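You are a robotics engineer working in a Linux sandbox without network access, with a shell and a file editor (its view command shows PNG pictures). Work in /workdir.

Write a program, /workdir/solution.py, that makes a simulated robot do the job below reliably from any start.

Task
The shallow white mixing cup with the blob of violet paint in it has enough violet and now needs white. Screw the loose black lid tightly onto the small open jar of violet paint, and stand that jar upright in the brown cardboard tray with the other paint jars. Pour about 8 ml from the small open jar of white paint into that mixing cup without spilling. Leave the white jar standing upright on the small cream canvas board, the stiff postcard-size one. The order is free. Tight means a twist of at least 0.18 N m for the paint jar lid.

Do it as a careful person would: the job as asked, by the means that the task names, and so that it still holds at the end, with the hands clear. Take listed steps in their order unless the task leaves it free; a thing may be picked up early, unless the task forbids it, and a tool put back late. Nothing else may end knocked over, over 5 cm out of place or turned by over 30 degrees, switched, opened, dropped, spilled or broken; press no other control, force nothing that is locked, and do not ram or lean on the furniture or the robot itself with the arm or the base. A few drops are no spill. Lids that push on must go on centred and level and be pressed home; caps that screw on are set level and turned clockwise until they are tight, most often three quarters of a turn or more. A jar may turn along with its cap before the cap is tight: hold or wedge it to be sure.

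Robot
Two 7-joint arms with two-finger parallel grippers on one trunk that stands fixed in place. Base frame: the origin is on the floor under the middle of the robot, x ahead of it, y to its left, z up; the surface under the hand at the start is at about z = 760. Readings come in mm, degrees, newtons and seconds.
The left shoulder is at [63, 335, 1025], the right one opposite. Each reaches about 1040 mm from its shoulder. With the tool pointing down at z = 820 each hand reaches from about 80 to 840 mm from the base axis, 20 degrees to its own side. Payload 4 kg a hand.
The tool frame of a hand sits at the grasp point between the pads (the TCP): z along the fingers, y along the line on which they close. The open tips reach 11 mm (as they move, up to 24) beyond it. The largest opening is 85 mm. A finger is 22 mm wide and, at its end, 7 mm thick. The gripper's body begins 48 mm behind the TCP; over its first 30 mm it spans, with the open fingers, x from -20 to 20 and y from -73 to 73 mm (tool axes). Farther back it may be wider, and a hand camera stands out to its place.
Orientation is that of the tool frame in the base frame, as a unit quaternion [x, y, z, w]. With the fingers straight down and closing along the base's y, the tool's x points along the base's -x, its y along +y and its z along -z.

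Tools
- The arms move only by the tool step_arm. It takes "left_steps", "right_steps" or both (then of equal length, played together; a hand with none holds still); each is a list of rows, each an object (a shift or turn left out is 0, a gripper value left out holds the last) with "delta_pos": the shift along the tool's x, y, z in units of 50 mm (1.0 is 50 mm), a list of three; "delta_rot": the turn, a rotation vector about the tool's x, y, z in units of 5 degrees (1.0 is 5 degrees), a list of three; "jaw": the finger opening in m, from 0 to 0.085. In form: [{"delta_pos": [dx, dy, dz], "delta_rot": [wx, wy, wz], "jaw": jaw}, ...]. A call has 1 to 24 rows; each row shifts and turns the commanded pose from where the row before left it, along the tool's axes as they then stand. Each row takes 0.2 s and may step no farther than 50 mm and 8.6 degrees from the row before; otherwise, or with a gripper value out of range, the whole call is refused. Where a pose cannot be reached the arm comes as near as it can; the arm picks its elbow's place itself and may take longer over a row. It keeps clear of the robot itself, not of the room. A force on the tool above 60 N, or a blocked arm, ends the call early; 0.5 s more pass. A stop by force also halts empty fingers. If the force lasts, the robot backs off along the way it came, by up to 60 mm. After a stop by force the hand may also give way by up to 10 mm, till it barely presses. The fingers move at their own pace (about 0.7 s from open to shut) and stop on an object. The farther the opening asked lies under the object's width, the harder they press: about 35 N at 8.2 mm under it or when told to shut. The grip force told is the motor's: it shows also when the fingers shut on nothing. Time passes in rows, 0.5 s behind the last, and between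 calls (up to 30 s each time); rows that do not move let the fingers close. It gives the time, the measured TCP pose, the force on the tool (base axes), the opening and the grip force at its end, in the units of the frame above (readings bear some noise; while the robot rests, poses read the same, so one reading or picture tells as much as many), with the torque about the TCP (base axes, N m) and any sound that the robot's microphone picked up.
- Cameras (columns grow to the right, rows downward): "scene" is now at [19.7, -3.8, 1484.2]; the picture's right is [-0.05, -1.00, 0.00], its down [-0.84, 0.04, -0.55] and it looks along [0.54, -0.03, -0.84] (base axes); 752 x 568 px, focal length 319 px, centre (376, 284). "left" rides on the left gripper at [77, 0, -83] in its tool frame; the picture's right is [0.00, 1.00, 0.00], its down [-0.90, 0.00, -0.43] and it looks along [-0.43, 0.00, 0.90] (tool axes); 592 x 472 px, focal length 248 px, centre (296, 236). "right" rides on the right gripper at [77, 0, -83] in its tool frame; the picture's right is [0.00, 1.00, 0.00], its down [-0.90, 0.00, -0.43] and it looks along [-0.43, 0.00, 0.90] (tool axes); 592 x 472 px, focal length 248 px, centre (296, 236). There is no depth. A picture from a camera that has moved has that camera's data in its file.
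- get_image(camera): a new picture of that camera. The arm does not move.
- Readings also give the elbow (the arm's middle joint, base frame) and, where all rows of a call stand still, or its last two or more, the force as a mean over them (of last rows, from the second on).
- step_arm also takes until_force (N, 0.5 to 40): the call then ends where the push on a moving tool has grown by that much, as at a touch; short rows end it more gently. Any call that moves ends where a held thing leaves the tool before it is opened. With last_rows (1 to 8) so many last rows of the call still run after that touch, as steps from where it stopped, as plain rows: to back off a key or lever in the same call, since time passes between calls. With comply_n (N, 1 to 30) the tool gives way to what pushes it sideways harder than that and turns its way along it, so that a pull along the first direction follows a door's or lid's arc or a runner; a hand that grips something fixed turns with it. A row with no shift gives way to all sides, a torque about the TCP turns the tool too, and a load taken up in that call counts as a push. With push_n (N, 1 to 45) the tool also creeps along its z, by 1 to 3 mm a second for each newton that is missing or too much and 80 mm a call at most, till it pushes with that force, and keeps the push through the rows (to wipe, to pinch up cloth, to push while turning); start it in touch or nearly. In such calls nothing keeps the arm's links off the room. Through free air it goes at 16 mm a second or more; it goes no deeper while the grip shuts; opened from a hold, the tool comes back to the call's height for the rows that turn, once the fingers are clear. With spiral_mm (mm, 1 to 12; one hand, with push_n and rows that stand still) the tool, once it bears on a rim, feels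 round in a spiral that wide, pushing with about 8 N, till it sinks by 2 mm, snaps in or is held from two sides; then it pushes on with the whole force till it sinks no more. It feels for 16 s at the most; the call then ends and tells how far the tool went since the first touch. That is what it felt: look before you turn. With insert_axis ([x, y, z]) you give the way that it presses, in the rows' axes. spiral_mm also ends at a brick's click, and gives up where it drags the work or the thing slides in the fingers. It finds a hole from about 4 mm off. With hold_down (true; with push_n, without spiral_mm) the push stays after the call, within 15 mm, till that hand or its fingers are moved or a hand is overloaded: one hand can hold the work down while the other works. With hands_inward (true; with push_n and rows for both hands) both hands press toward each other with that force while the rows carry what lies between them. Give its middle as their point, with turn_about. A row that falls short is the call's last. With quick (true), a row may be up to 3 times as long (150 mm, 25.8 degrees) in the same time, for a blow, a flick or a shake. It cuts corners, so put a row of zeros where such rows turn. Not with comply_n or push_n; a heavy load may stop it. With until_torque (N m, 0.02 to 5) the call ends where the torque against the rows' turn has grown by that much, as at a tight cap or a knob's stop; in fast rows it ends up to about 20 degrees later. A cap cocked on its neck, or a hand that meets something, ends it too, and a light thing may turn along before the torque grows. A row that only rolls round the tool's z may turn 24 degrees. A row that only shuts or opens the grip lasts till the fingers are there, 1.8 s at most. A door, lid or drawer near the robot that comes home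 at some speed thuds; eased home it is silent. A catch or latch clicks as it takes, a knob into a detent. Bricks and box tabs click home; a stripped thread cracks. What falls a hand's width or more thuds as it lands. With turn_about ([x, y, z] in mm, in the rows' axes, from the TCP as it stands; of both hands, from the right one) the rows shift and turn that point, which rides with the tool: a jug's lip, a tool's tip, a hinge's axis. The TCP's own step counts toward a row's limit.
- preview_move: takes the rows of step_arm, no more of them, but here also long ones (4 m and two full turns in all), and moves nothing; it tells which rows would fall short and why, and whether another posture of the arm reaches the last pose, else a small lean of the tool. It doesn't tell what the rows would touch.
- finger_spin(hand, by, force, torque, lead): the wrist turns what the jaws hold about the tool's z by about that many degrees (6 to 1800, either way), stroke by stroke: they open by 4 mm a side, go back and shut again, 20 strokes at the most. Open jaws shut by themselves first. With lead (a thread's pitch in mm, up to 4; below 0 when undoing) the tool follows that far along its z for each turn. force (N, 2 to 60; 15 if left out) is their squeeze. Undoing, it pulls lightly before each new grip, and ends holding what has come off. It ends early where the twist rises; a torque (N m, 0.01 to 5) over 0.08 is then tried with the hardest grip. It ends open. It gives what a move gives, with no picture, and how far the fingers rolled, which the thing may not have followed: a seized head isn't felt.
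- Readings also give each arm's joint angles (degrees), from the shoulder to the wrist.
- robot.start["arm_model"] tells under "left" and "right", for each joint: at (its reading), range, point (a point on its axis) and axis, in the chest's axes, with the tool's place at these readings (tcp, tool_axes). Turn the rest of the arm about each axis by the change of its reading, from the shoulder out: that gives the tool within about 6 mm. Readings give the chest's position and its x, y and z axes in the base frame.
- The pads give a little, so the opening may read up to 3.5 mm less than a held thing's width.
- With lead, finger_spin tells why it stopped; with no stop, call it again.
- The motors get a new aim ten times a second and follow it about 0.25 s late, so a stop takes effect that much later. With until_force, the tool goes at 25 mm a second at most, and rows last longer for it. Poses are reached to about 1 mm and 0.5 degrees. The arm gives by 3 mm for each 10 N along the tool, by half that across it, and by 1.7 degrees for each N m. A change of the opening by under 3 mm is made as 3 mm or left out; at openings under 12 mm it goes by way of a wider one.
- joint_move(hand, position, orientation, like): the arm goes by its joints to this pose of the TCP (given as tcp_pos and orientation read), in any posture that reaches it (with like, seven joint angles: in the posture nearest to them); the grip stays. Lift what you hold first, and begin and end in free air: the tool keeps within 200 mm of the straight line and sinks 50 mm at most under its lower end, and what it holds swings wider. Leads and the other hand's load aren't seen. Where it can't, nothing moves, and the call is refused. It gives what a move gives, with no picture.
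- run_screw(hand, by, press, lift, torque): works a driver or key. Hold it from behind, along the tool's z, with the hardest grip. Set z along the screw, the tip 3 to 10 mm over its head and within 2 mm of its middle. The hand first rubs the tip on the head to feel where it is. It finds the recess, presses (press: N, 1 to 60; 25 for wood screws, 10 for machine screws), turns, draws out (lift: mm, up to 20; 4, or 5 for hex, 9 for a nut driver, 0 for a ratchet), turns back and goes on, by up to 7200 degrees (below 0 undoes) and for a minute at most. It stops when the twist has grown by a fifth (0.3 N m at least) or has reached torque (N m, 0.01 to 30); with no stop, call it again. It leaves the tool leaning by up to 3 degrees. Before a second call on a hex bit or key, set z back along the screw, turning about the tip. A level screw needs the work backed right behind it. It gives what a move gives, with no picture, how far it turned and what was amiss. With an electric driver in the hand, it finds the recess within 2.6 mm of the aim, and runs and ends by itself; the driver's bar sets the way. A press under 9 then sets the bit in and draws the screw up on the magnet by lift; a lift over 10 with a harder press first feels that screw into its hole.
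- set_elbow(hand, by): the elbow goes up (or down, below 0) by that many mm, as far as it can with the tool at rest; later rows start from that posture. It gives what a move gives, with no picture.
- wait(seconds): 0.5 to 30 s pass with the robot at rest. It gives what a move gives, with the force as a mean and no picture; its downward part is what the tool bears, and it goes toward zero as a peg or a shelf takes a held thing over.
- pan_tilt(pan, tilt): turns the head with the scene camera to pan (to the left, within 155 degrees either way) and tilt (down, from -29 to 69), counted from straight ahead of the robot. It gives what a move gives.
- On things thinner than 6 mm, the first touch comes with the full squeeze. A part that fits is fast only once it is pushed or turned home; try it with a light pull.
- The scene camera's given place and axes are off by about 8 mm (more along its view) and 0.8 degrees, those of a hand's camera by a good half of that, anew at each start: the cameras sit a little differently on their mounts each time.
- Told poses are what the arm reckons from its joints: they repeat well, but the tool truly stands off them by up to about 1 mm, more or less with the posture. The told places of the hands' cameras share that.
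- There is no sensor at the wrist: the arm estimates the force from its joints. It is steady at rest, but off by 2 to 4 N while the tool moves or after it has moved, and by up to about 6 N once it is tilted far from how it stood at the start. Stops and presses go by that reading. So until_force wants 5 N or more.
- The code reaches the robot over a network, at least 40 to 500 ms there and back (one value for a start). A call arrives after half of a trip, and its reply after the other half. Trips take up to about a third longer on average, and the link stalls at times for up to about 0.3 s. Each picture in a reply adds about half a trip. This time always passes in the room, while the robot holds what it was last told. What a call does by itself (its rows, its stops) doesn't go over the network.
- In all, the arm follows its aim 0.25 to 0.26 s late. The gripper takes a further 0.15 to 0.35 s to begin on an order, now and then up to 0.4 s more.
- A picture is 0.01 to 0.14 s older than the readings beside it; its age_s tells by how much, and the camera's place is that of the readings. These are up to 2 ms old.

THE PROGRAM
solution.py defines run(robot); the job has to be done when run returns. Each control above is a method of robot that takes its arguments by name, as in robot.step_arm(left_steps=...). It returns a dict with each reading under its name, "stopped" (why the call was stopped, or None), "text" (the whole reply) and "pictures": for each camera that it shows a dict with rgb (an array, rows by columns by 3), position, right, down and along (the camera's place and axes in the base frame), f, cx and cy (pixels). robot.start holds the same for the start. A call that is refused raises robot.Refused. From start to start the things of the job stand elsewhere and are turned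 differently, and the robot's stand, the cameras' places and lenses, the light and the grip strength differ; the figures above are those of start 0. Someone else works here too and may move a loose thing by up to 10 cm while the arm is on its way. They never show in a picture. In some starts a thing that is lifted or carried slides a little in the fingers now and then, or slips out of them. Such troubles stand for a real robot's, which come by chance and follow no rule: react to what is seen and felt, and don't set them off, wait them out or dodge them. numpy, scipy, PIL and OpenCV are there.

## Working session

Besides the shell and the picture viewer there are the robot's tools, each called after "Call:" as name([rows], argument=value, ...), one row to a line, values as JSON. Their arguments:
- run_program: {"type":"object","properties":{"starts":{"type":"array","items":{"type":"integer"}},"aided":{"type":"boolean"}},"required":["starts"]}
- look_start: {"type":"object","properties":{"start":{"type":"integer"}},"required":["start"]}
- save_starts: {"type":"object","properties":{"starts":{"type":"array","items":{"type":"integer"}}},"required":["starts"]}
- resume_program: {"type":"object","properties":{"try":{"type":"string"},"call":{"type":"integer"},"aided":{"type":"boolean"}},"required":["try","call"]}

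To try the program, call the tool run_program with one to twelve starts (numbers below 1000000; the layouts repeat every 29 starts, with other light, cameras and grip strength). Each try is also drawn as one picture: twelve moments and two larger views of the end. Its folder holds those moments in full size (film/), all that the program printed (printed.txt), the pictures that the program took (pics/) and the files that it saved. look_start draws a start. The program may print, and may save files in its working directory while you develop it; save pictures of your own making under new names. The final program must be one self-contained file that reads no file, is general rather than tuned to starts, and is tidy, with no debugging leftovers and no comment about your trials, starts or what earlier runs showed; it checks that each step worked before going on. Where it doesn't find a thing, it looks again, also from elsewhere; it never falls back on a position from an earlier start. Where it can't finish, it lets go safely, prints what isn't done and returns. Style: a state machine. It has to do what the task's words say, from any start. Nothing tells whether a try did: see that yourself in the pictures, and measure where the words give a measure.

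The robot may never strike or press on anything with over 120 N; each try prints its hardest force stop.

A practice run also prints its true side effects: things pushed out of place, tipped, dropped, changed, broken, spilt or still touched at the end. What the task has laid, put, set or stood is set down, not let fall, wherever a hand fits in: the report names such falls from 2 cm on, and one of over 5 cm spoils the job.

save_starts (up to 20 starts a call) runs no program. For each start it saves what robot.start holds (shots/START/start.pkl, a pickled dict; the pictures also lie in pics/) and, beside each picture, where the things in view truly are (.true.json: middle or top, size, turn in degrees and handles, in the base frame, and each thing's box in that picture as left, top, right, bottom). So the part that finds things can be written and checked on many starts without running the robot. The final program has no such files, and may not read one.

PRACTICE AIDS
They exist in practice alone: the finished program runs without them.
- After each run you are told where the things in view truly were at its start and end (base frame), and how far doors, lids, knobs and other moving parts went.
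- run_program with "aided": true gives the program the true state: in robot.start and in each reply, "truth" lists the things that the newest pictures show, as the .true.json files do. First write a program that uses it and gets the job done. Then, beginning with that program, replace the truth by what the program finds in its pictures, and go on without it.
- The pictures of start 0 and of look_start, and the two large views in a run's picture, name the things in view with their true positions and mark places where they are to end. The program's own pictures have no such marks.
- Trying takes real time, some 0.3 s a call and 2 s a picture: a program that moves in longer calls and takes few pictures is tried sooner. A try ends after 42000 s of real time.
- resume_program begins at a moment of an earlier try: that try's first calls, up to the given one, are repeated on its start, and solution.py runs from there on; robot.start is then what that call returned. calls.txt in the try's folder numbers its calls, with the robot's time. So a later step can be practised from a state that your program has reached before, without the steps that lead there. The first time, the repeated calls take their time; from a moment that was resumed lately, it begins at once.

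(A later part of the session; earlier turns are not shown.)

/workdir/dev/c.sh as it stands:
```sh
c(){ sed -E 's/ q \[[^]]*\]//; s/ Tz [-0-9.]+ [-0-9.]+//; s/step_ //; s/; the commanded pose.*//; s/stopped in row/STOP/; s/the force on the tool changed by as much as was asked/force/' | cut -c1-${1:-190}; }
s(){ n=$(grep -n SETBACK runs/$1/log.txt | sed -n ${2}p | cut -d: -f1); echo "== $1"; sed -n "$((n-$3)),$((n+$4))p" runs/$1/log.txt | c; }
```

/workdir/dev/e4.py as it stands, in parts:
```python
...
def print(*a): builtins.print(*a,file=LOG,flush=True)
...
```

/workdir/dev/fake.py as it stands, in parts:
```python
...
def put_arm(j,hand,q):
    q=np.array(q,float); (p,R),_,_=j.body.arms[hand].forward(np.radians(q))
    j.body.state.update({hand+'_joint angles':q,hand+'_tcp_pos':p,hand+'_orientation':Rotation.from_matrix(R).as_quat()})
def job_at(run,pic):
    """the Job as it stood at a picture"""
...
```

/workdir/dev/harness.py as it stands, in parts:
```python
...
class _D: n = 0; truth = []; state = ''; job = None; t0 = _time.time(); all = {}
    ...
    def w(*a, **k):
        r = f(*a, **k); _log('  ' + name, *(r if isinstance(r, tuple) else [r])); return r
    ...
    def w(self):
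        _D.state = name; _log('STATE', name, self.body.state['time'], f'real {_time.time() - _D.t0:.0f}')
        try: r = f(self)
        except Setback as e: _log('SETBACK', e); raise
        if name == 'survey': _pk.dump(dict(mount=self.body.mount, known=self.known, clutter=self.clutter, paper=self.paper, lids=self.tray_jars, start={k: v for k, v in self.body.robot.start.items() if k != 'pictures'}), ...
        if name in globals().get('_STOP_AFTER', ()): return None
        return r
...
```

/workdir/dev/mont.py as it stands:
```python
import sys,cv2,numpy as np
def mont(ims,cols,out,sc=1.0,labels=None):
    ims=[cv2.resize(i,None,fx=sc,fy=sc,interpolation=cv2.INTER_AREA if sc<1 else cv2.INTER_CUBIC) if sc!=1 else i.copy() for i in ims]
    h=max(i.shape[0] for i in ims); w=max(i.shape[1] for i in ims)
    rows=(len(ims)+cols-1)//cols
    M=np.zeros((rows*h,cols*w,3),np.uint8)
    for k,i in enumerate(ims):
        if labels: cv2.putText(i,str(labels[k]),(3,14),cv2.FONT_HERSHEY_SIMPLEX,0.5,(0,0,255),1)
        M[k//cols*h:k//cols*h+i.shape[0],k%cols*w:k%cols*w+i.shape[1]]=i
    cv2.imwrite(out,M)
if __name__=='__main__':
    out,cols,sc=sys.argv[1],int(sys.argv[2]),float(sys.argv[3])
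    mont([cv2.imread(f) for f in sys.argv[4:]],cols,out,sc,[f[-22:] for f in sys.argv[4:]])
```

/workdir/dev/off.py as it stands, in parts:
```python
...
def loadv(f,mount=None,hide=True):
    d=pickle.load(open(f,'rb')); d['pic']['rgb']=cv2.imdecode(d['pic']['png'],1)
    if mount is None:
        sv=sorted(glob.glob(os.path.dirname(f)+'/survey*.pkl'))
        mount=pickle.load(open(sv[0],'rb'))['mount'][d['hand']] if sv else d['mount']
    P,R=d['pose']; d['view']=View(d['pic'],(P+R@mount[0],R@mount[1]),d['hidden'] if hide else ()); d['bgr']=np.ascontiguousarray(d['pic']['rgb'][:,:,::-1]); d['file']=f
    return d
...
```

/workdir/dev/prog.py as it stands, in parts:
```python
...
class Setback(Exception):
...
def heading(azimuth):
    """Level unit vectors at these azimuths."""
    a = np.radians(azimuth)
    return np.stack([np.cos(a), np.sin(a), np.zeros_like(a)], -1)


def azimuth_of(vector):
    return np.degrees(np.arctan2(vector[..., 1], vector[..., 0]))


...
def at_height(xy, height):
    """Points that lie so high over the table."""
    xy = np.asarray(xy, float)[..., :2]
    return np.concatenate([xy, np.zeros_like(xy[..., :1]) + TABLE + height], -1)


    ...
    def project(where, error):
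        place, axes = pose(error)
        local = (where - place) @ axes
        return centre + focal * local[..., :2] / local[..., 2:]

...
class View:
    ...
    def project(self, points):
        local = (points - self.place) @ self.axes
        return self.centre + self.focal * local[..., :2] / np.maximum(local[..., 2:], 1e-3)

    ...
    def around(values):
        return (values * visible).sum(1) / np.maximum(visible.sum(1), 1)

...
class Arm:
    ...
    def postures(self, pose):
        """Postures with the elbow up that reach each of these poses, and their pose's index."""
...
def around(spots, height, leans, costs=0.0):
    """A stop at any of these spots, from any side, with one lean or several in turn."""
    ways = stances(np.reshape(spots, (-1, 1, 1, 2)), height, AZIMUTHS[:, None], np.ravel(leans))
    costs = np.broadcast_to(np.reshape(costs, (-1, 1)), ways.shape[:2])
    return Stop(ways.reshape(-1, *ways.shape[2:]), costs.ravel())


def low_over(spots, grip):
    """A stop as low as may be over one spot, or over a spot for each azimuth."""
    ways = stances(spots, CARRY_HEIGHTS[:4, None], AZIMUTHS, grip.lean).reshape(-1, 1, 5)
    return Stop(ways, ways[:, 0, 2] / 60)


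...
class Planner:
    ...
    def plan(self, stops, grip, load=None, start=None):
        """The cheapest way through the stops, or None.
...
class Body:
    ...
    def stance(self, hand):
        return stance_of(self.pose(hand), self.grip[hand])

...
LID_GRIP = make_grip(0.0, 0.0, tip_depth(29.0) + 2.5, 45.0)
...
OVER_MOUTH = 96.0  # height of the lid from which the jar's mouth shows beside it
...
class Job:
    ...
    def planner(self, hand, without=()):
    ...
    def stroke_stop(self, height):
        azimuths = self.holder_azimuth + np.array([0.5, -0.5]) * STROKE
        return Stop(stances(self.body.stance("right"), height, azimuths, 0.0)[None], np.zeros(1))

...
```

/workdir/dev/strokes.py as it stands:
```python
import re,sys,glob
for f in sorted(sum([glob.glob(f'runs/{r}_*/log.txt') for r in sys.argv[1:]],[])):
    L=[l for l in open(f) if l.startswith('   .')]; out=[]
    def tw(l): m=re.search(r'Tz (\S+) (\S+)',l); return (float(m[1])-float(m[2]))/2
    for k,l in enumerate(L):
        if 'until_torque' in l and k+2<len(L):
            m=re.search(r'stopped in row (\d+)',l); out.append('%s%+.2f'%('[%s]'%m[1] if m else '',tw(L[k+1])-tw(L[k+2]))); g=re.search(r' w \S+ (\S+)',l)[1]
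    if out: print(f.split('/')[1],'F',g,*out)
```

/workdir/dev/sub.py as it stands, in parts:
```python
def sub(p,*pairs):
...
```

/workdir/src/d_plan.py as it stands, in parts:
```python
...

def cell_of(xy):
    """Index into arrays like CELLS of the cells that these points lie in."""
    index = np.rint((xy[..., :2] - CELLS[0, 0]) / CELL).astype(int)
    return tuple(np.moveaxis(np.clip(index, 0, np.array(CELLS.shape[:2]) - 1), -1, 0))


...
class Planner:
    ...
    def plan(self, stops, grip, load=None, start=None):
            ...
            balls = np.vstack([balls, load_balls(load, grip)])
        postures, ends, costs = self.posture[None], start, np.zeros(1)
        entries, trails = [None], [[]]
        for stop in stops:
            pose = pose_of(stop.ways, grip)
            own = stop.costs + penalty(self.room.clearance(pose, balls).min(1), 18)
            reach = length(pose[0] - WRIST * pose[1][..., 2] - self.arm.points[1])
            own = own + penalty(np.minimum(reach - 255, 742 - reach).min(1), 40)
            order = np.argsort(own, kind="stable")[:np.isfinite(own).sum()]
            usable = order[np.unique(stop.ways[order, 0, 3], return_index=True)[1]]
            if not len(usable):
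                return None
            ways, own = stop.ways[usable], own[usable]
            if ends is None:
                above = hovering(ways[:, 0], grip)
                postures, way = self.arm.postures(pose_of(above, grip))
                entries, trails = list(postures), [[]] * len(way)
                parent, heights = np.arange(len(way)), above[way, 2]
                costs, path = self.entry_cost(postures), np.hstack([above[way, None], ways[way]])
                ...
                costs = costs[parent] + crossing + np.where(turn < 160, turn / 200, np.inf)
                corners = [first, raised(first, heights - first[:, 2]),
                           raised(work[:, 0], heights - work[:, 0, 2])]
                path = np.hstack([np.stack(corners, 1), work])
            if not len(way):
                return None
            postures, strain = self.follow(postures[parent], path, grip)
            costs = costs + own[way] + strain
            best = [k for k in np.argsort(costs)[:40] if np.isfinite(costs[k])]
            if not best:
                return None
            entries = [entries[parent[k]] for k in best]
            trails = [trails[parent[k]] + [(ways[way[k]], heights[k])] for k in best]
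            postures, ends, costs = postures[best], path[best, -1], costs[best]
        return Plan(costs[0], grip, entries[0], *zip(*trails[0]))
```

```bash
cd /workdir; . dev/c.sh; s 015_start51 2 24 2 ; grep -n "HELD" runs/015_start43/log.txt | tail -32 | c 170
```

```text
== 015_start51
  find white 135.0 [529.5, 104.8] ERR [0.5, -3.2] 0.0s
   . 442.8 l 8  [529.6, 104.9, 45.9, -89.9, 52.0] w 50.5 0.1 F [0.1, -0.5, -0.9]
  pic 33 left
  find white 135.0 [529.1, 104.7] ERR [0.1, -3.3] 0.1s
   . 444.0 l 2  [529.7, 105.1, 46.2, 270.0, 51.9] w 50.5 0.0 F [0.3, -0.6, -1.0]
   . 446.5 l 10 {'until_force': 7.0} [528.7, 103.6, -0.5, 270.0, 52.1] w 50.5 0.0 F [-0.6, -1.0, -1.8]
   . 447.5 l 2  [528.8, 104.7, 0.7, -90.0, 51.9] w 50.5 0.0 F [-0.7, -1.0, -2.1]
   . 448.5 l 2  [529.0, 104.6, -0.6, -90.0, 52.0] w 50.5 0.1 F [-0.6, -1.0, -2.2]
   . 449.4 l 2  [529.1, 104.7, 0.5, 270.0, 52.2] w 50.5 0.1 F [-0.7, -1.3, -2.2]
   . 451.0 l 2  [529.1, 104.8, 0.5, 269.9, 52.1] w 31.3 30.7 F [-0.6, -1.3, -2.0]
STATE pour 451.0 real 754
  plan 52.0 white cost 1.93 [503.8, 106.1, 15.0, -90.0, 52.0] [539.8, 28.5, 55.0, -120.0, 52.0] [15.0, 55.0]  0.1s
   . 452.1 l 2  [529.4, 104.8, 15.5, -90.0, 51.9] w 31.3 30.8 F [-0.7, -0.6, -3.2] HELD white [-3.2, 0.6, -0.5] 0
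  pic 34 left ('white ', [530.0, 108.0, 794.0], 64.0, 0)
  has_slid False
   . 453.3 l 2  [504.1, 106.6, 14.6, -89.9, 51.9] w 31.3 30.7 F [0.0, -0.2, -1.9] HELD white [-2.4, -0.1, -0.6] 0
  pic 35 left ('white ', [504.0, 109.0, 793.0], 64.0, 0)
  has_slid False
  pic 36 left ('white ', [504.0, 109.0, 793.0], 64.0, 0)
  find cup 135.0 [504.0, -35.5] ERR [-0.0, -1.5] 0.0s
   . 454.9 l 4  [503.4, 106.4, 55.3, -90.0, 51.9] w 31.3 30.7 F [-0.2, -0.9, -3.2] HELD white [-2.6, 0.6, -1.3] 0
  pic 37 left ('white ', [504.0, 109.0, 833.0], 64.0, 0)
  has_slid False
   . 457.0 l 6  [540.1, 26.8, 54.7, 239.7, 52.0] w 0.0 24.7 F [-0.5, -0.3, -2.3] HELD white [23.9, 30.0, -57.8] 90 STOP 6 (left hand): the held thing left the tool
SETBACK the white jar slipped out of the left hand
STATE recover 457.0 real 770
   . 458.8 l 2  [540.0, 26.7, 54.6, 239.7, 52.0] w 44.0 0.0 F [-0.5, -0.1, -2.2]
77:   . 122.6 l 4  [495.0, 82.0, 40.1, 137.5, 0.1] w 28.7 43.5 F [-0.5, -1.1, 1.9] HELD lid [1.5, -0.1, 0.9] 0
78:   . 123.7 l 2  [495.7, 81.5, 40.4, 138.2, 0.3] w 28.7 43.8 F [-0.1, 0.1, 1.0] HELD lid [0.9, 0.1, 1.6] 0
79:   . 140.7 l 2 {'push_n': 8.0, 'spiral_mm': 4.0} [494.8, 81.5, 31.8, 138.7, 0.5] w 28.7 43.9 F [-0.2, -1.0, 1.0] HELD lid [1.0, 0.1, 1.2] 1 the left tool went since th
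164:   . 281.7 l 2  [494.3, 80.2, 14.1, 50.2, 58.1] w 28.7 43.7 F [0.8, -4.3, -1.9] HELD capped [2.5, -0.1, 0.9] 1
167:   . 285.1 l 12  [731.7, -38.3, 14.7, 10.0, 57.9] w 28.7 43.8 F [1.7, -2.1, 0.2] HELD capped [1.3, 0.1, -1.7] 1
172:   . 288.3 l 6  [732.3, -38.2, 75.9, 10.0, 57.9] w 28.7 43.7 F [1.6, -0.6, -0.3] HELD capped [1.7, -0.1, -1.9] 1
175:   . 290.6 l 6  [850.0, -84.6, 75.2, -9.9, 57.9] w 0.0 32.0 F [3.4, -0.4, 1.1] HELD capped [4.7, 14.7, -76.2] 90 STOP 6 (left hand): the held thing left the tool
494:   . 1001.3 l 2  [459.8, -65.6, 15.9, 219.9, 51.9] w 30.4 43.8 F [-1.6, -0.1, -0.8] HELD white [-1.3, 0.2, 0.1] 1
497:   . 1005.1 l 14  [361.3, 250.3, 15.3, 230.3, 52.0] w 30.4 44.1 F [0.2, -1.6, 3.2] HELD white [1.8, -0.2, -15.3] 0
502:   . 1007.2 l 4  [361.0, 250.7, 54.9, 230.1, 51.8] w 30.4 44.1 F [-0.4, 1.1, -0.2] HELD white [2.0, 0.3, -14.8] 0
505:   . 1008.8 l 3  [307.5, 205.9, 54.6, 240.2, 52.1] w 30.4 43.7 F [0.0, 1.6, 0.3] HELD white [1.9, 0.5, -15.6] 0
509:   . 1013.5 l 17  [287.7, 173.0, 55.8, 240.2, -8.0] w 30.4 43.5 F [-0.7, -2.5, -1.1] HELD white [1.6, 0.0, -15.9] 60
511:   . 1017.3 l 14  [288.8, 173.6, 58.8, 240.0, -25.8] w 30.4 43.9 F [-0.7, -3.2, -1.4] HELD white [1.7, 0.2, -15.2] 78
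512:   . 1018.8 l 4  [287.1, 173.3, 56.6, 239.6, -8.1] w 30.4 44.0 F [-1.5, -2.6, -1.8] HELD white [1.6, -0.2, -15.4] 60
513:   . 1020.5 wait l 0 {'seconds': 1.0} [287.0, 173.2, 56.4, 239.7, -8.2] w 30.4 43.5 F [-1.5, -2.5, -1.9] HELD white [1.3, -0.1, -15.4] 60
516:   . 1025.2 l 16  [288.1, 173.0, 59.5, 240.0, -33.9] w 30.4 43.8 F [0.1, -3.9, -2.0] HELD white [1.8, -0.3, -15.5] 86
517:   . 1027.1 l 6  [288.1, 173.5, 55.6, 240.0, -8.4] w 30.4 43.7 F [-1.7, -3.2, -1.6] HELD white [1.7, -0.1, -15.3] 60
518:   . 1028.8 wait l 0 {'seconds': 1.0} [288.2, 173.3, 55.7, 240.0, -8.4] w 30.4 43.6 F [-1.8, -3.2, -1.7] HELD white [1.7, -0.3, -15.4] 60
521:   . 1033.7 l 17  [286.4, 171.3, 63.1, 240.0, -41.5] w 30.4 43.7 F [-0.5, -4.0, -1.3] HELD white [1.9, -0.1, -16.1] 94
522:   . 1035.8 l 7  [287.6, 173.1, 55.6, 239.8, -8.1] w 30.4 43.5 F [-0.3, -2.3, -0.5] HELD white [1.6, -0.7, -15.3] 60
523:   . 1037.5 wait l 0 {'seconds': 1.0} [287.6, 173.3, 55.3, 239.9, -8.2] w 30.4 44.0 F [-1.0, -2.5, -0.4] HELD white [1.5, -0.6, -15.1] 60
526:   . 1042.8 l 19  [285.9, 169.5, 67.8, 240.1, -49.9] w 30.4 43.6 F [0.1, -4.3, -1.3] HELD white [2.1, -0.4, -15.3] 102
527:   . 1045.3 l 9  [288.2, 173.4, 56.1, 240.2, -7.9] w 30.4 44.2 F [-0.7, -2.8, -0.9] HELD white [1.2, -0.2, -15.1] 60
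528:   . 1047.0 wait l 0 {'seconds': 1.0} [287.9, 173.3, 56.0, 240.2, -8.1] w 30.4 44.3 F [-0.7, -2.7, -1.0] HELD white [1.9, -0.0, -15.7] 60
531:   . 1052.5 l 20  [284.8, 168.2, 70.7, 239.9, -54.5] w 30.4 43.6 F [-0.1, -4.3, -1.9] HELD white [1.8, -0.4, -15.5] 106
532:   . 1055.2 l 10  [287.9, 173.1, 56.0, 239.9, -8.1] w 30.4 43.7 F [-0.3, -2.7, -1.4] HELD white [2.5, -0.4, -14.7] 57
533:   . 1056.9 wait l 0 {'seconds': 1.0} [287.7, 173.2, 55.8, 239.9, -8.2] w 30.4 43.4 F [-0.5, -2.6, -1.5] HELD white [1.9, -0.7, -15.3] 57
536:   . 1061.8 l 17  [306.9, 206.1, 54.8, 240.0, 52.1] w 30.4 43.3 F [-0.4, 1.2, -0.9] HELD white [2.3, 0.3, -14.8] 3
539:   . 1065.1 l 12  [413.6, -46.8, 55.6, 239.8, 51.8] w 30.4 43.8 F [-0.9, 2.2, -0.2] HELD white [2.7, -0.3, -15.6] 3
544:   . 1068.8 l 7  [345.2, -167.6, 19.3, 240.3, 51.8] w 30.4 43.5 F [1.5, 4.6, 9.5] HELD white [1.8, -0.3, -15.3] 1
548:   . 1070.5 l 2  [344.7, -167.7, 19.3, 240.0, 52.1] w 30.4 44.0 F [2.3, 3.2, 8.0] HELD white [2.0, -0.8, -15.3] 2
549:   . 1072.1 l 19 {'until_force': 7.0} [342.7, -167.5, 18.9, 240.1, 52.4] w 30.4 43.7 F [0.2, 1.5, 1.6] HELD white [1.7, 0.1, -14.9] 0 STOP 4 (left hand): force
```

```bash
cd /workdir; for r in runs/015_*; do echo $r $(grep pool_volume $r/log.txt | awk '{print $2}') "|" $(grep -c "has_slid False" $r/log.txt) $(grep -c "has_slid True" $r/log.txt); done; python3 dev/strokes.py 015 | cut -c1-220
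```

```text
runs/015_start29 3.14 6.57 7.74 9.84 | 12 0
runs/015_start37 3.54 6.86 6.86 8.68 | 13 1
runs/015_start42 3.34 6.16 7.89 8.52 | 10 0
runs/015_start43 2.86 4.88 7.0 8.68 8.52 | 9 0
runs/015_start49 3.44 5.89 7.74 9.5 | 10 0
runs/015_start50 3.24 5.38 8.2 8.68 | 10 0
runs/015_start51 | 7 1
runs/015_start52 3.24 5.89 7.59 8.2 | 19 0
runs/015_start53 3.34 6.71 7.44 8.36 | 17 0
runs/015_start55 3.44 6.3 8.84 9.84 | 9 0
runs/015_start56 3.34 5.38 7.74 9.84 | 11 0
runs/015_start57 3.34 5.63 7.15 8.68 | 18 0
015_start29 F 25.8 +0.06 +0.02 -0.03 +0.03 +0.03 +0.05 +0.03 +0.38 [3]-0.04 [3]+0.08
015_start37 F 35.9 -0.03 +0.07 -0.04 +0.15 +0.03 +0.11 +0.10 [10]-0.12 [7]-0.03 [5]-0.04
015_start42 F 38.8 +0.04 +0.04 +0.03 +0.09 -0.01 +0.14 -0.04 [14]+0.17 [3]-0.14 [3]+0.19
015_start43 F 43.8 +0.02 +0.05 +0.02 +0.03 +0.05 +0.07 +0.04 +0.44 [3]+0.30 [3]+0.23
015_start49 F 31.0 -0.05 +0.03 +0.13 -0.07 +0.19 -0.08 +0.10 [14]-0.34 [4]+0.21 [3]-0.13
015_start50 F 29.8 +0.03 -0.08 +0.03 +0.03 +0.07 +0.00 +0.05 [14]+0.06 [3]+0.25 [3]-0.04
015_start51 F 30.8 +0.02 +0.01 +0.02 -0.06 +0.00 +0.01 -0.03 [14]-0.27 [3]-0.24 [7]-0.04
015_start55 F 29.9 -0.01 +0.01 +0.01 +0.08 +0.06 +0.07 +0.09 [13]+0.04 [3]+0.04 [3]+0.11
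015_start56 F 37.4 -0.01 +0.01 +0.01 +0.08 +0.01 -0.01 +0.08 [14]+0.08 [3]+0.34 [3]-0.04
```

```bash
cd /workdir; cat dev/slips.py; python3 dev/slips.py 010 011 012 013 014 015 | cut -c1-200; ls runs/015_start43 | head -60 | tr '\n' ' '
```

```text
import re,sys,glob,numpy as np
for f in sorted(sum([glob.glob(f'runs/{r}_*/log.txt') for r in sys.argv[1:]],[])):
    prev=None;n=0;state=''
    for l in open(f):
        if l.startswith('STATE'): state=l.split()[1]
        if 'SETBACK' in l and 'slipped' in l: print(f.split('/')[1],state,'call',n,'OUT',last[:70]); prev=None;n=0
        if not l.startswith('   .'): continue
        last=re.sub(r' step_','',l[5:])
        m=re.search(r'HELD (\w+) \[(.*?)\] (\S+)',l)
        if not m:
            if ' wait ' not in l and state not in('take_lid','seat_lid'): prev=None;n=0
            continue
        d=np.array(eval(m[2])); n+=1
        if prev is None or prev[0]!=m[1]: prev=(m[1],np.zeros(3)); n=1
        if 4<np.linalg.norm(d-prev[1])<200: print(f.split('/')[1],state,'call',n,m[1],prev[1],d,m[3],last[:70])
        prev=(m[1],d)
011_start2 take_lid call 0 OUT 107.6 l 13  [599.7, 190.4, 146.3, 119.9, -0.1] w 0.0 30.1 F [-0.5, 0.3
012_start0 take_lid call 1 lid [0. 0. 0.] [  61.    -4.1 -144.5] 7 167.4 l 13  [600.9, 241.4, 145.8, 19.6, 0.6] w 0.0 28.4 F [0.4, 1.0, -
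012_start0 take_lid call 1 OUT 167.4 l 13  [600.9, 241.4, 145.8, 19.6, 0.6] w 0.0 28.4 F [0.4, 1.0, -
012_start0 stow_capped call 2 capped [ 2.6  0.9 -0.5] [-32. -30. -15.] 0 480.6 r 11  [606.0, -33.9, 15.0, 1.9, 58.0] w 0.0 25.5 F [1.0, -0.9, 0
012_start0 stow_capped call 2 OUT 480.6 r 11  [606.0, -33.9, 15.0, 1.9, 58.0] w 0.0 25.5 F [1.0, -0.9, 0
012_start22 stow_capped call 1 capped [0. 0. 0.] [ -0.7   1.6 -35.8] 0 332.6 r 3  [644.7, 67.8, 35.8, 60.0, 58.0] w 0.0 24.4 F [-2.7, 1.5, 0.
012_start22 stow_capped call 1 OUT 332.6 r 3  [644.7, 67.8, 35.8, 60.0, 58.0] w 0.0 24.4 F [-2.7, 1.5, 0.
013_start8 pour call 2 white [-0.2 -1.5  0.5] [ -0.3  -1.9 -15.1] 0 108.2 l 2  [436.9, 167.7, 15.1, 269.9, 62.2] w 31.2 14.7 F [1.5, 1.6, 
014_start4 pour call 1 white [0. 0. 0.] [ -2.6   0.1 -29.6] 1 94.2 l 5  [268.6, 158.8, 54.6, 240.0, 62.2] w 24.3 26.5 F [-0.8, 0.3, 
015_start37 stow_capped call 2 capped [-1.5 -0.6 -0.1] [ -4.8  -0.7 -14.9] 0 442.2 l 5  [570.8, -81.3, 14.9, 0.0, 45.0] w 28.8 36.1 F [-0.4, -0.1, 
015_start37 recover call 5 capped [ -4.8  -0.9 -15.4] [-5.5 -1.1 -2.6] 0 448.0 l 2  [694.5, -32.0, 22.6, -0.3, 45.0] w 28.8 35.8 F [-0.9, 0.1, 
015_start43 stow_capped call 4 capped [ 1.7 -0.1 -1.9] [  4.7  14.7 -76.2] 90 290.6 l 6  [850.0, -84.6, 75.2, -9.9, 57.9] w 0.0 32.0 F [3.4, -0.4, 1
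015_start43 stow_capped call 4 OUT 290.6 l 6  [850.0, -84.6, 75.2, -9.9, 57.9] w 0.0 32.0 F [3.4, -0.4, 1
015_start43 pour call 2 white [-1.3  0.2  0.1] [  1.8  -0.2 -15.3] 0 1005.1 l 14  [361.3, 250.3, 15.3, 230.3, 52.0] w 30.4 44.1 F [0.2, -1.
015_start51 pour call 4 white [-2.6  0.6 -1.3] [ 23.9  30.  -57.8] 90 457.0 l 6  [540.1, 26.8, 54.7, 239.7, 52.0] w 0.0 24.7 F [-0.5, -0.3, 
015_start51 pour call 4 OUT 457.0 l 6  [540.1, 26.8, 54.7, 239.7, 52.0] w 0.0 24.7 F [-0.5, -0.3, 
015_start57 shift_jar call 1 violet [0. 0. 0.] [  0.9  -0.1 -15. ] 0 347.5 r 2  [517.9, -97.9, 15.0, 90.0, 45.2] w 30.5 33.0 F [-1.6, 0.5, 
calls.txt film film.png log.txt pics printed.txt solution.py survey1.pkl survey2.pkl survey3.pkl survey4.pkl survey5.pkl survey6.pkl survey7.pkl survey8.pkl survey9.pkl v001_survey.pkl v002_survey.pkl v003_survey.pkl v004_survey.pkl v005_survey.pkl v006_survey.pkl v007_hold_jar.pkl v008_hold_jar.pkl v009_take_lid.pkl v010_take_lid.pkl v011_seat_lid.pkl v012_take_capped.pkl v013_take_capped.pkl v014_stow_capped.pkl v015_stow_capped.pkl v016_stow_capped.pkl v017_stow_capped.pkl v018_survey.pkl v019_survey.pkl v020_survey.pkl v021_survey.pkl v022_survey.pkl v023_survey.pkl v024_take_capped.pkl v025_survey.pkl v026_survey.pkl v027_survey.pkl v028_survey.pkl v029_survey.pkl v030_survey.pkl v031_survey.pkl v032_survey.pkl v033_survey.pkl v034_survey.pkl v035_survey.pkl v036_survey.pkl v037_survey.pkl v038_survey.pkl v039_survey.pkl v040_survey.pkl v041_survey.pkl v042_survey.pkl v043_take_capped.pkl v044_survey.pkl 
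```

```bash
cd /workdir; cat dev/show.py dev/crop.py dev/off.py; grep -n "pic \|STATE\|find " runs/015_start43/log.txt | sed -n 44,80p | cut -c1-120
```

```text
exec(open('/workdir/dev/off.py').read())
ims=[]
for f in sys.argv[1:]:
    g=sorted(glob.glob('/workdir/runs/'+f.split(':')[0]+'/v%03d_*.pkl'%int(f.split(':')[1])))[0]; d=loadv(g); im=d['bgr'].copy()
    seen=d['view'].mask['seen']>0; im[cv2.morphologyEx(seen.astype(np.uint8),cv2.MORPH_GRADIENT,disc(3))>0]=(0,255,255)
    for k,p in d['known'].items(): draw(d,outline(d['view'],k,p)[0],0,(0,0,255),1.001,im)
    cv2.putText(im,f+' '+d['state'],(5,15),0,.5,(0,255,0),1); ims.append(im)
n=3 if len(ims)>4 else 2
while len(ims)%n: ims.append(ims[0]*0)
cv2.imwrite('/tmp/a.png',np.vstack([np.hstack(ims[i:i+n]) for i in range(0,len(ims),n)]))
"""crop.py kind run:pic ... -> crops round the true place with colour classes"""
exec(open('/workdir/dev/off.py').read())
kind=sys.argv[1]; ims=[]
for f in sys.argv[2:]:
    g=sorted(glob.glob('/workdir/runs/'+f.split(':')[0]+'/v%03d_*.pkl'%int(f.split(':')[1])))[0]; d=loadv(g); v=d['view']; p=true_of(d,kind)[:2]
    u=v.project(at_height(p,20)).astype(int); r=50
    def cut(a): return cv2.copyMakeBorder(a,r,r,r,r,0)[u[1]:u[1]+2*r,u[0]:u[0]+2*r]
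    m=np.dstack([v.mask['pale'],v.mask['dark'],v.mask['brown']])*200+55*v.mask['seen'][...,None]
    im=cv2.resize(np.vstack([cut(d['bgr']),cut(m.astype(np.uint8))]),None,fx=3,fy=3,interpolation=cv2.INTER_CUBIC)
    draw(d,outline(v,kind,p)[0],0,(0,0,255),3,im,u-r); ims.append(im)
    hsv=cv2.cvtColor(v.rgb,cv2.COLOR_RGB2HSV); print(f,'like',np.round(round_likeness(v,kind,p[None]),2).ravel(),'level',round(v.level,2),'top hsv',v.sample(hsv,p[None],ROUND[kind][-1,1]).round(2))
cv2.imwrite('/tmp/a.png',np.hstack(ims))
"""offline helpers: exec the program, load logged views"""
import pickle,glob,sys,os,time
sys.path.insert(0,'/workdir/dev')
from mont import mont
os.system('cat /workdir/src/[a-z]_*.py > /workdir/dev/prog.py')
exec(open('/workdir/dev/prog.py').read())
N=dict(tray='paint tray',cup='mixing cup',board='postcard-size canvas board',violet='violet paint jar',capped='violet paint jar',lid='paint jar lid',white='white paint jar')
def loadv(f,mount=None,hide=True):
    d=pickle.load(open(f,'rb')); d['pic']['rgb']=cv2.imdecode(d['pic']['png'],1)
    if mount is None:
        sv=sorted(glob.glob(os.path.dirname(f)+'/survey*.pkl'))
        mount=pickle.load(open(sv[0],'rb'))['mount'][d['hand']] if sv else d['mount']
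    P,R=d['pose']; d['view']=View(d['pic'],(P+R@mount[0],R@mount[1]),d['hidden'] if hide else ()); d['bgr']=np.ascontiguousarray(d['pic']['rgb'][:,:,::-1]); d['file']=f
    return d
def survey_views(run): return [loadv(f) for f in sorted(glob.glob(run+'/v*_survey.pkl'))[:6]]
def true_of(d,kind):
    c=[t for t in d['all'].values() if t['name']==N[kind]]
    if not c: return None
    t=c[0]; p=np.array(t.get('centre',t.get('top')))
    return np.r_[p[:2],t['yaw']] if kind in BOXES else p[:2]
def draw(d,pts,height=0,col=(0,0,255),sc=1,img=None,off=(0,0)):
    img=d['bgr'] if img is None else img
    for u in d['view'].project(at_height(pts,height)).reshape(-1,2):
        cv2.circle(img,tuple(np.clip((u-off+.5)*sc-.5,-99,9999).round().astype(int).tolist()),1 if sc>1 else 0,col,-1)
def mapimg(h,paper,known={}):
    im=cv2.applyColorMap(np.clip(h*2,0,255).astype(np.uint8),cv2.COLORMAP_JET); im[h==0]=30; im[paper&(h==0)]=140
    for k,p in known.items(): im[abs(beyond_edge(k,p,CELLS))<3]=255
    return np.ascontiguousarray(im[::-1,::-1][:200,30:270])
198:  pic 21 right
201:  pic 22 right
204:  pic 23 right
205:  find tray 0.0 [870.3, -14.0, 59.8] ERR [-0.7, -2.0] 1.3s
206:  find cup 0.0 [272.4, 142.4] ERR [1.4, -0.6] 1.0s
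207:  find board 0.0 [342.5, -166.6, 20.8] ERR [0.5, 0.4] 5.0s
208:  find white 0.0 [461.6, -64.1] ERR [0.6, 0.9] 2.2s
209:  find capped 0.0 [178.3, 4.3] ERR [-678.7, 75.3] 0.4s
210:STATE take_capped 361.8 real 784
221:  pic 24 left
222:  find capped 135.0 None ERR [857.0, -71.0, 778.0] 0.1s
224:STATE recover 387.2 real 813
227:STATE survey 389.7 real 816
232:  pic 25 left
235:  pic 26 left
238:  pic 27 left
243:  pic 28 right
246:  pic 29 right
249:  pic 30 right
250:  find tray 0.0 [870.3, -13.5, 59.8] ERR [-0.7, -1.5] 1.3s
251:  find cup 0.0 [271.8, 143.4] ERR [0.8, 0.4] 1.0s
252:  find board 0.0 [343.0, -166.9, 20.9] ERR [1.0, 0.1] 5.0s
253:  find white 0.0 [462.2, -63.7] ERR [1.2, 1.3] 3.4s
254:  find capped 0.0 None ERR [857.0, -71.0, 778.0] 1.0s
255:STATE recover 461.8 real 910
258:STATE survey 474.5 real 922
265:  pic 31 left
268:  pic 32 left
271:  pic 33 left
276:  pic 34 right
279:  pic 35 right
282:  pic 36 right
283:  find tray 0.0 [869.8, -13.6, 59.7] ERR [-1.2, -1.6] 1.4s
284:  find cup 0.0 [272.3, 143.0] ERR [1.3, -0.0] 1.0s
285:  find board 0.0 [342.7, -166.9, 20.8] ERR [0.7, 0.1] 4.7s
286:  find white 0.0 [462.1, -64.1] ERR [1.1, 0.9] 2.4s
287:  find capped 0.0 None ERR [857.0, -71.0, 778.0] 0.5s
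```

```bash
cd /workdir; python3 dev/show.py 015_start43:18 015_start43:20 015_start43:23 015_start43:27 015_start43:30 015_start43:24; grep -n "pic .*left (.white" runs/015_start43/log.txt | head -3
```

```text
495:  pic 70 left ('white ', [461.0, -65.0, 795.0], -36.0, 1)
498:  pic 71 left ('white ', [360.0, 249.0, 779.0], -23.0, 0)
500:  pic 72 left ('white ', [360.0, 249.0, 779.0], -23.0, 0)
```

View /tmp/a.png

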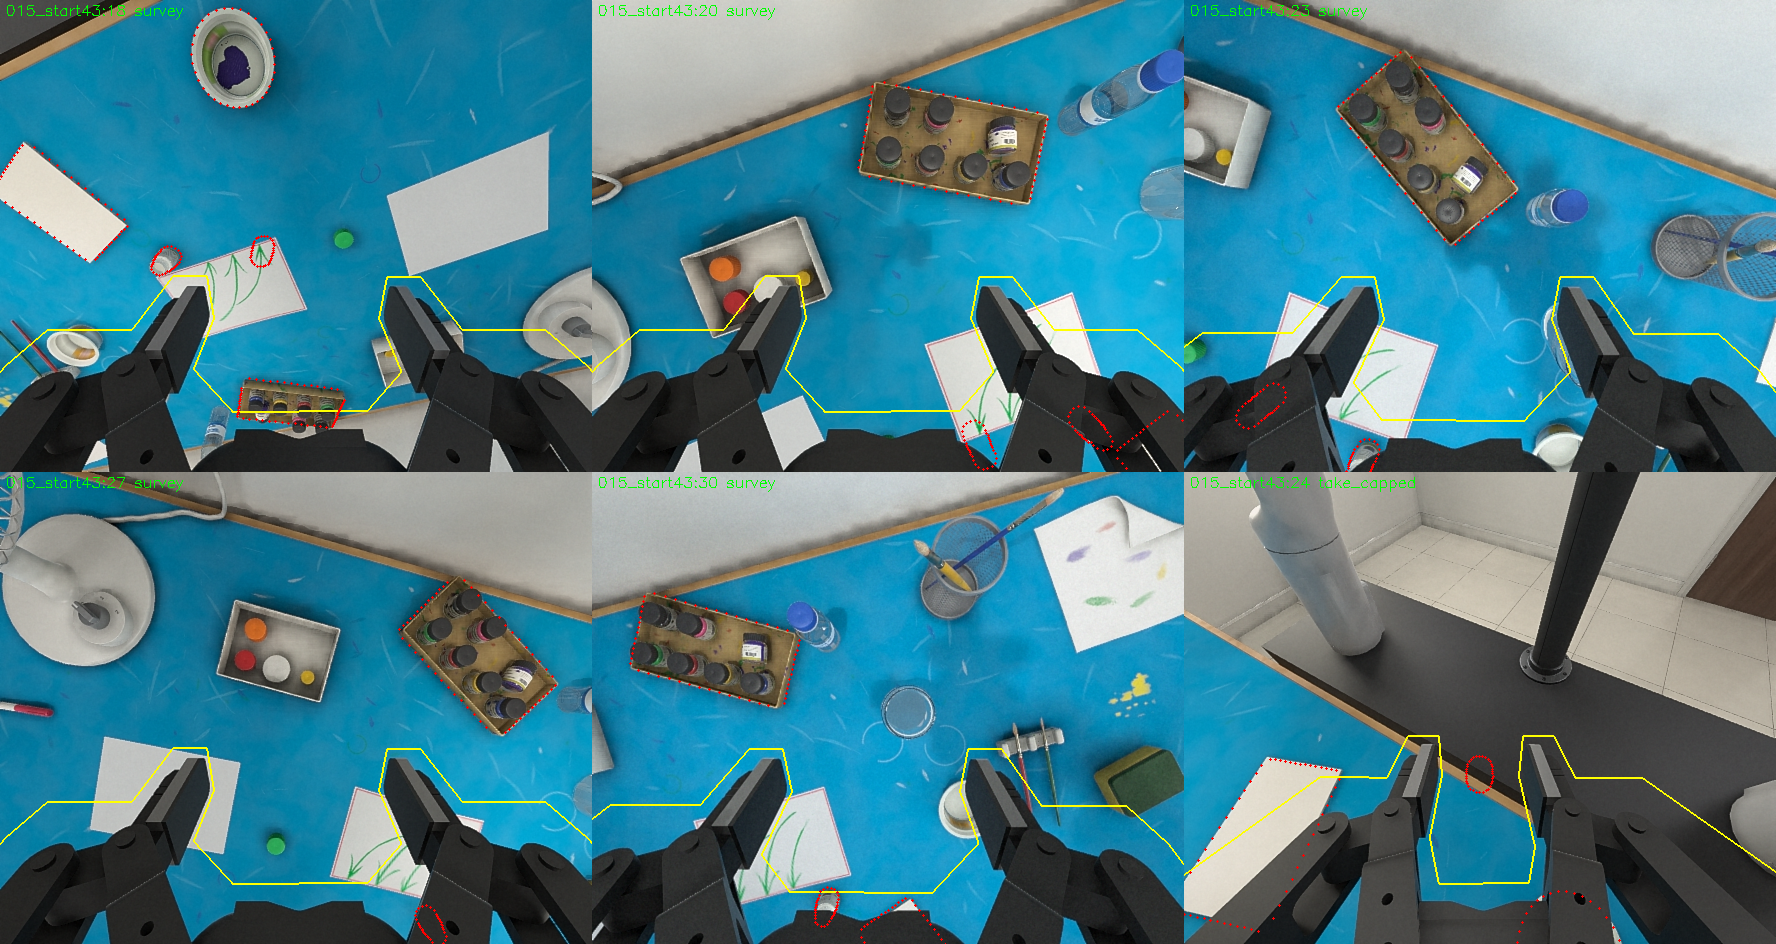

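```bash
cd /workdir; cat > /tmp/z.py <<'E'
exec(open('/workdir/dev/off.py').read())
ims=[]
for n in (20,23,27,30):
    d=loadv(glob.glob('runs/015_start43/v%03d*'%n)[0]); v=d['view']; u=v.project(at_height(np.array([857.,-71]),16)).astype(int); r=45
    cut=lambda a: cv2.copyMakeBorder(a,r,r,r,r,0)[u[1]:u[1]+2*r,u[0]:u[0]+2*r]
    m=(np.dstack([v.mask['violet'],v.mask['dark'],v.mask['pale']])*250).astype(np.uint8)
    ims.append(cv2.resize(np.vstack([cut(d['bgr']),cut(m)]),None,fx=3.3,fy=3.3,interpolation=cv2.INTER_CUBIC))
top=np.hstack(ims)
b=np.hstack([loadv(glob.glob('runs/015_start43/v%03d*'%n)[0])['bgr'] for n in (70,71)])
b=cv2.resize(b,(top.shape[1],472))
cv2.imwrite('/tmp/a.png',np.vstack([top,b]))
E
python3 /tmp/z.py
```

```text
(no output)
```

View /tmp/a.png

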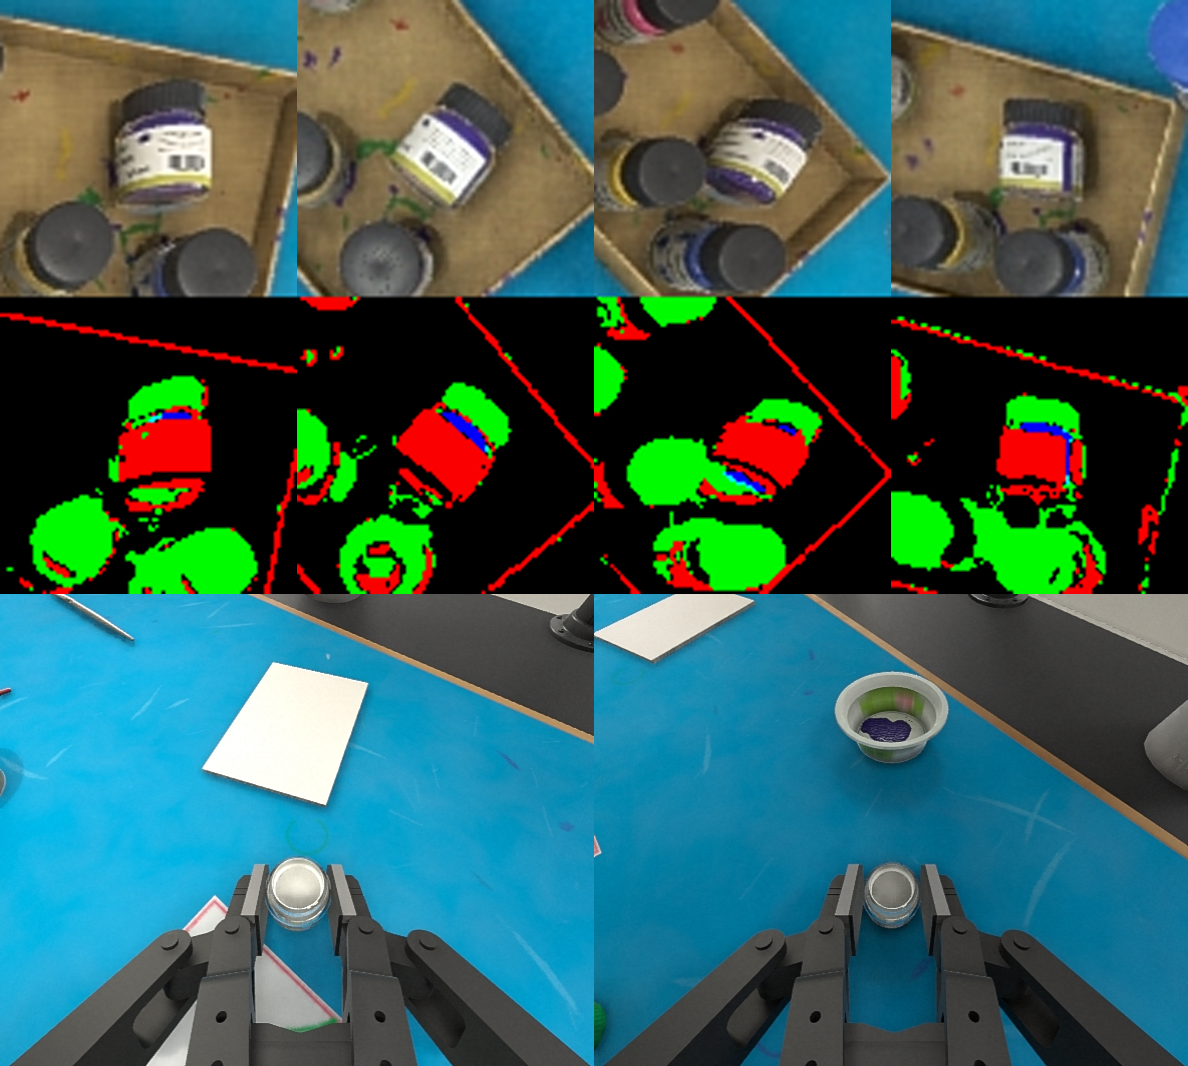

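```bash
cd /workdir; cat dev/fake.py; cat dev/t_plan2.py; cat dev/sub.py
```

```text
"""offline Job from a logged survey"""
exec(open('/workdir/dev/off.py').read())
def fake_job(run,n=1,restock=False):
    s=pickle.load(open(f'{run}/survey{n}.pkl','rb'))
    class R: start=dict(s['start'],pictures=pickle.load(open('/workdir/shots/0/start.pkl','rb'))['pictures']); Refused=Exception
    j=Job(R); j.known=dict(s['known']); j.clutter=s['clutter']; j.paper=s['paper']; j.tray_jars=s['lids']
    if restock: j.take_stock([d['view'] for d in survey_views(run)])
    j.body.state=dict(j.body.state)
    return j
def put_arm(j,hand,q):
    q=np.array(q,float); (p,R),_,_=j.body.arms[hand].forward(np.radians(q))
    j.body.state.update({hand+'_joint angles':q,hand+'_tcp_pos':p,hand+'_orientation':Rotation.from_matrix(R).as_quat()})
def job_at(run,pic):
    """the Job as it stood at a picture"""
    import re,ast
    n=0; q={}
    for l in open(run+'/log.txt'):
        if l.startswith('STATE survey'): n+=1
        m=re.match(r'   \. [\d.]+ \w+ (\w) .* q (\[.*?\])',l)
        if m: q[m[1]]=ast.literal_eval(m[2])
        if l.startswith(f'  pic {pic} '): break
    j=fake_job(run,n); d=loadv(glob.glob(run+'/v%03d_*.pkl'%pic)[0]); j.known=dict(d['known'])
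    for h in HANDS: put_arm(j,h,q[h[0]])
    h=d['hand']; j.body.grip[h]=Grip(*d['grip']); j.body.holds=d['holds']; j.hand=h
    return j,d
exec(open('/workdir/dev/fake.py').read())
rng=np.random.default_rng(1)
for run in sys.argv[1:]:
    j=fake_job(run); put_arm(j,'right',[-24, 9, 6, 100, -1, 71, -135]); put_arm(j,'left',[13, 10, 49, 101, -8, 72, 8])
    j.known.pop('lid'); j.known.pop('violet'); base=dict(j.known); o=[]; t=time.time()
    for trial in range(5):
        j.known=dict(base); tag=''
        if trial:
            k=('white','cup')[trial%2]
            for _ in range(50):
                p=base[k]+heading(rng.uniform(0,360))[:2]*rng.uniform(40,100)
                if p[0]>215 and Room(j.heights([k])).distance(at_height(p,0))>ROUND[k][:,0].max()+12: break
            j.known[k]=p; tag=f'{k[0]}{p.round().astype(int).tolist()}'
        st=lambda g:[lookout(j.known['cup'],g),j.cup_stop(g),lookout(j.known['board'],g),j.board_stop(g)]
        try: h,p=j.choose(HANDS,'white',POUR_GRIPS,st); o.append(f'{h[0]}{p.cost:.1f}L{p.grip.lean:.0f}'+(tag if p.cost>7 else ''))
        except Setback: o.append('NONE'+tag)
    print(run[9:],*o,f'{(time.time()-t)/5:.0f}s',flush=True)
def sub(p,*pairs):
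    p='/workdir/'+p; s=open(p).read()
    for a,b in pairs:
        if isinstance(a,tuple):
            i=s.index(a[0]); j=s.index(a[1],i) if a[1] else len(s); s=s[:i]+b+s[j:]
        else:
            assert s.count(a)==1,(p,a,s.count(a)); s=s.replace(a,b)
    open(p,'w').write(s)
```

```bash
cd /workdir; cat > /tmp/z.py <<'E'
exec(open('/workdir/dev/fake.py').read())
np.set_printoptions(precision=1,suppress=True,linewidth=200)
for run,pic in (('015_start53',8),('015_start57',8),('015_start52',12)):
    j,d=job_at('runs/'+run,pic); j.body.holds=dict(left=None,right='violet')
    import re,ast
    L=open('runs/'+run+'/log.txt').read().split('STATE take_lid')[0]
    put_arm(j,'right',ast.literal_eval(re.findall(r'q (\[.*?\])',L)[-1])); j.body.state['right_gripper_width']=31
    j.holder_azimuth=j.body.stance('right')[3]
    jar=j.known['violet']; beside=jar+70*heading(azimuth_of(j.known['lid']-jar))[:2]
    print(run,j.known['lid'],jar,beside,j.holder_azimuth)
    P=j.planner('left',['lid','board']); g=LID_GRIP
    st=[around(j.known['lid'],0.,0.),low_over(beside,g),j.stroke_stop(OVER_MOUTH)]
    for s in (st[:1],st[:2],st,[st[0],st[2]]):
        p=P.plan(s,g,'lid'); print(p and (p.cost,[w[0] for w in p.ways],p.heights))
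E
python3 /tmp/z.py
```

```text
015_start53 [648.5 192.7] [520.5 -83.6] [549.9 -20.1] 79.2202823539291
(np.float64(0.7401188506149582), [array([ 648.5,  192.7,    0. , -180. ,    0. ])], (np.float64(164.1373350523594),))
(np.float64(1.1888657494561277), [array([ 648.5,  192.7,    0. , -170. ,    0. ]), array([ 549.9,  -20.1,   15. , -170. ,    0. ])], (np.float64(164.1373350523594), np.float64(15.0)))
None
(np.float64(4.235677181073788), [array([648.5, 192.7,   0. , -20. ,   0. ]), array([525.2, -83.3,  96. , 107.2,   0. ])], (np.float64(164.1373350523594), np.float64(96.0)))
015_start57 [649.3 238.9] [553.1 -62.8] [574.4   3.9] 70.22496509021585
(np.float64(0.9934642048988575), [array([ 649.3,  238.9,    0. , -150. ,    0. ])], (np.float64(164.1373350523594),))
(np.float64(1.5653320047670163), [array([ 649.3,  238.9,    0. , -150. ,    0. ]), array([ 574.4,    3.9,   15. , -150. ,    0. ])], (np.float64(164.1373350523594), np.float64(15.0)))
None
(np.float64(4.585685543812426), [array([649.3, 238.9,   0. , 120. ,   0. ]), array([558.6, -62. ,  96. ,  98.2,   0. ])], (np.float64(164.1373350523594), np.float64(145.0)))
015_start52 [645.7 190.6] [500.4 -61.2] [535.3  -0.6] 90.73134844345957
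(np.float64(0.6616952628554866), [array([ 645.7,  190.6,    0. , -180. ,    0. ])], (np.float64(164.1373350523594),))
(np.float64(1.1901935784857793), [array([ 645.7,  190.6,    0. , -160. ,    0. ]), array([ 535.3,   -0.6,   15. , -160. ,    0. ])], (np.float64(164.1373350523594), np.float64(15.0)))
None
(np.float64(9.141422658001101), [array([645.7, 190.6,   0. , -30. ,   0. ]), array([495.1, -57.7,  96. , 118.7,   0. ])], (np.float64(164.1373350523594), np.float64(96.0)))
```

```bash
cd /workdir; cat > /tmp/e.py <<'E'
exec(open('/workdir/dev/sub.py').read())
sub('src/d_plan.py',
("""            best = [k for k in np.argsort(costs)[:40] if np.isfinite(costs[k])]
            if not best:
                return None
""","""            best = cheapest(costs, np.c_[ways[way, 0, 3] / 20, postures[:, 4::2] / 1.5])[:90]
            if not len(best):
                return None
"""),
("""            order = np.argsort(own, kind="stable")[:np.isfinite(own).sum()]
            usable = order[np.unique(stop.ways[order, 0, 3], return_index=True)[1]]
""","""            usable = cheapest(own, stop.ways[:, 0, 3:4])
"""),
("""def cell_of(xy):""",'''def cheapest(costs, traits):
    """Indices, by rising cost, of the best possible choice among those with like traits."""
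    order = np.argsort(costs, kind="stable")[:np.isfinite(costs).sum()]
    return order[np.sort(np.unique(np.rint(traits[order]), axis=0, return_index=True)[1])]


def cell_of(xy):'''))
E
python3 /tmp/e.py; time python3 /tmp/z.py; python3 dev/t_plan2.py runs/015_start{29,42,43,49}
```

```text
015_start53 [648.5 192.7] [520.5 -83.6] [549.9 -20.1] 79.2202823539291
(np.float64(0.7401188506149582), [array([ 648.5,  192.7,    0. , -180. ,    0. ])], (np.float64(164.1373350523594),))
(np.float64(1.1888657494561277), [array([ 648.5,  192.7,    0. , -170. ,    0. ]), array([ 549.9,  -20.1,   15. , -170. ,    0. ])], (np.float64(164.1373350523594), np.float64(15.0)))
(np.float64(3.990729855548105), [array([648.5, 192.7,   0. , 130. ,   0. ]), array([549.9, -20.1,  15. , 100. ,   0. ]), array([525.2, -83.3,  96. , 107.2,   0. ])], (np.float64(164.1373350523594), np.float64(15.0), np.float64(96.0)))
(np.float64(3.4857278668995684), [array([648.5, 192.7,   0. , 130. ,   0. ]), array([525.2, -83.3,  96. , 107.2,   0. ])], (np.float64(164.1373350523594), np.float64(96.0)))
015_start57 [649.3 238.9] [553.1 -62.8] [574.4   3.9] 70.22496509021585
(np.float64(0.9934642048988575), [array([ 649.3,  238.9,    0. , -150. ,    0. ])], (np.float64(164.1373350523594),))
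(np.float64(1.5653320047670163), [array([ 649.3,  238.9,    0. , -150. ,    0. ]), array([ 574.4,    3.9,   15. , -150. ,    0. ])], (np.float64(164.1373350523594), np.float64(15.0)))
(np.float64(5.021573368771743), [array([649.3, 238.9,   0. , 120. ,   0. ]), array([574.4,   3.9,  15. , 100. ,   0. ]), array([558.6, -62. ,  96. ,  98.2,   0. ])], (np.float64(164.1373350523594), np.float64(15.0), np.float64(145.0)))
(np.float64(4.585685543812426), [array([649.3, 238.9,   0. , 120. ,   0. ]), array([558.6, -62. ,  96. ,  98.2,   0. ])], (np.float64(164.1373350523594), np.float64(145.0)))
015_start52 [645.7 190.6] [500.4 -61.2] [535.3  -0.6] 90.73134844345957
(np.float64(0.6616952628554866), [array([ 645.7,  190.6,    0. , -180. ,    0. ])], (np.float64(164.1373350523594),))
(np.float64(1.1901935784857793), [array([ 645.7,  190.6,    0. , -160. ,    0. ]), array([ 535.3,   -0.6,   15. , -160. ,    0. ])], (np.float64(164.1373350523594), np.float64(15.0)))
(np.float64(3.8329885995986115), [array([645.7, 190.6,   0. , 120. ,   0. ]), array([535.3,  -0.6,  15. , 120. ,   0. ]), array([495.1, -57.7,  96. , 118.7,   0. ])], (np.float64(164.1373350523594), np.float64(15.0), np.float64(96.0)))
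(np.float64(3.398653278022322), [array([645.7, 190.6,   0. , 120. ,   0. ]), array([495.1, -57.7,  96. , 118.7,   0. ])], (np.float64(164.1373350523594), np.float64(96.0)))
start29 l6.7L62 l4.3L62 l6.7L62 l4.9L62 r6.1L52 3s
start42 l4.9L62 l11.9L62c[299, 264] l5.0L62 l4.2L52 l4.8L52 2s
start43 l6.9L62 l3.8L62 l5.8L52 NONEc[226, 138] r6.4L52 3s
start49 r8.7L62 l7.0L62c[245, 69] r5.5L62 l8.5L62c[241, 28] l4.2L62 3s
real	0m13.505s
user	0m12.225s
sys	0m1.409s
```

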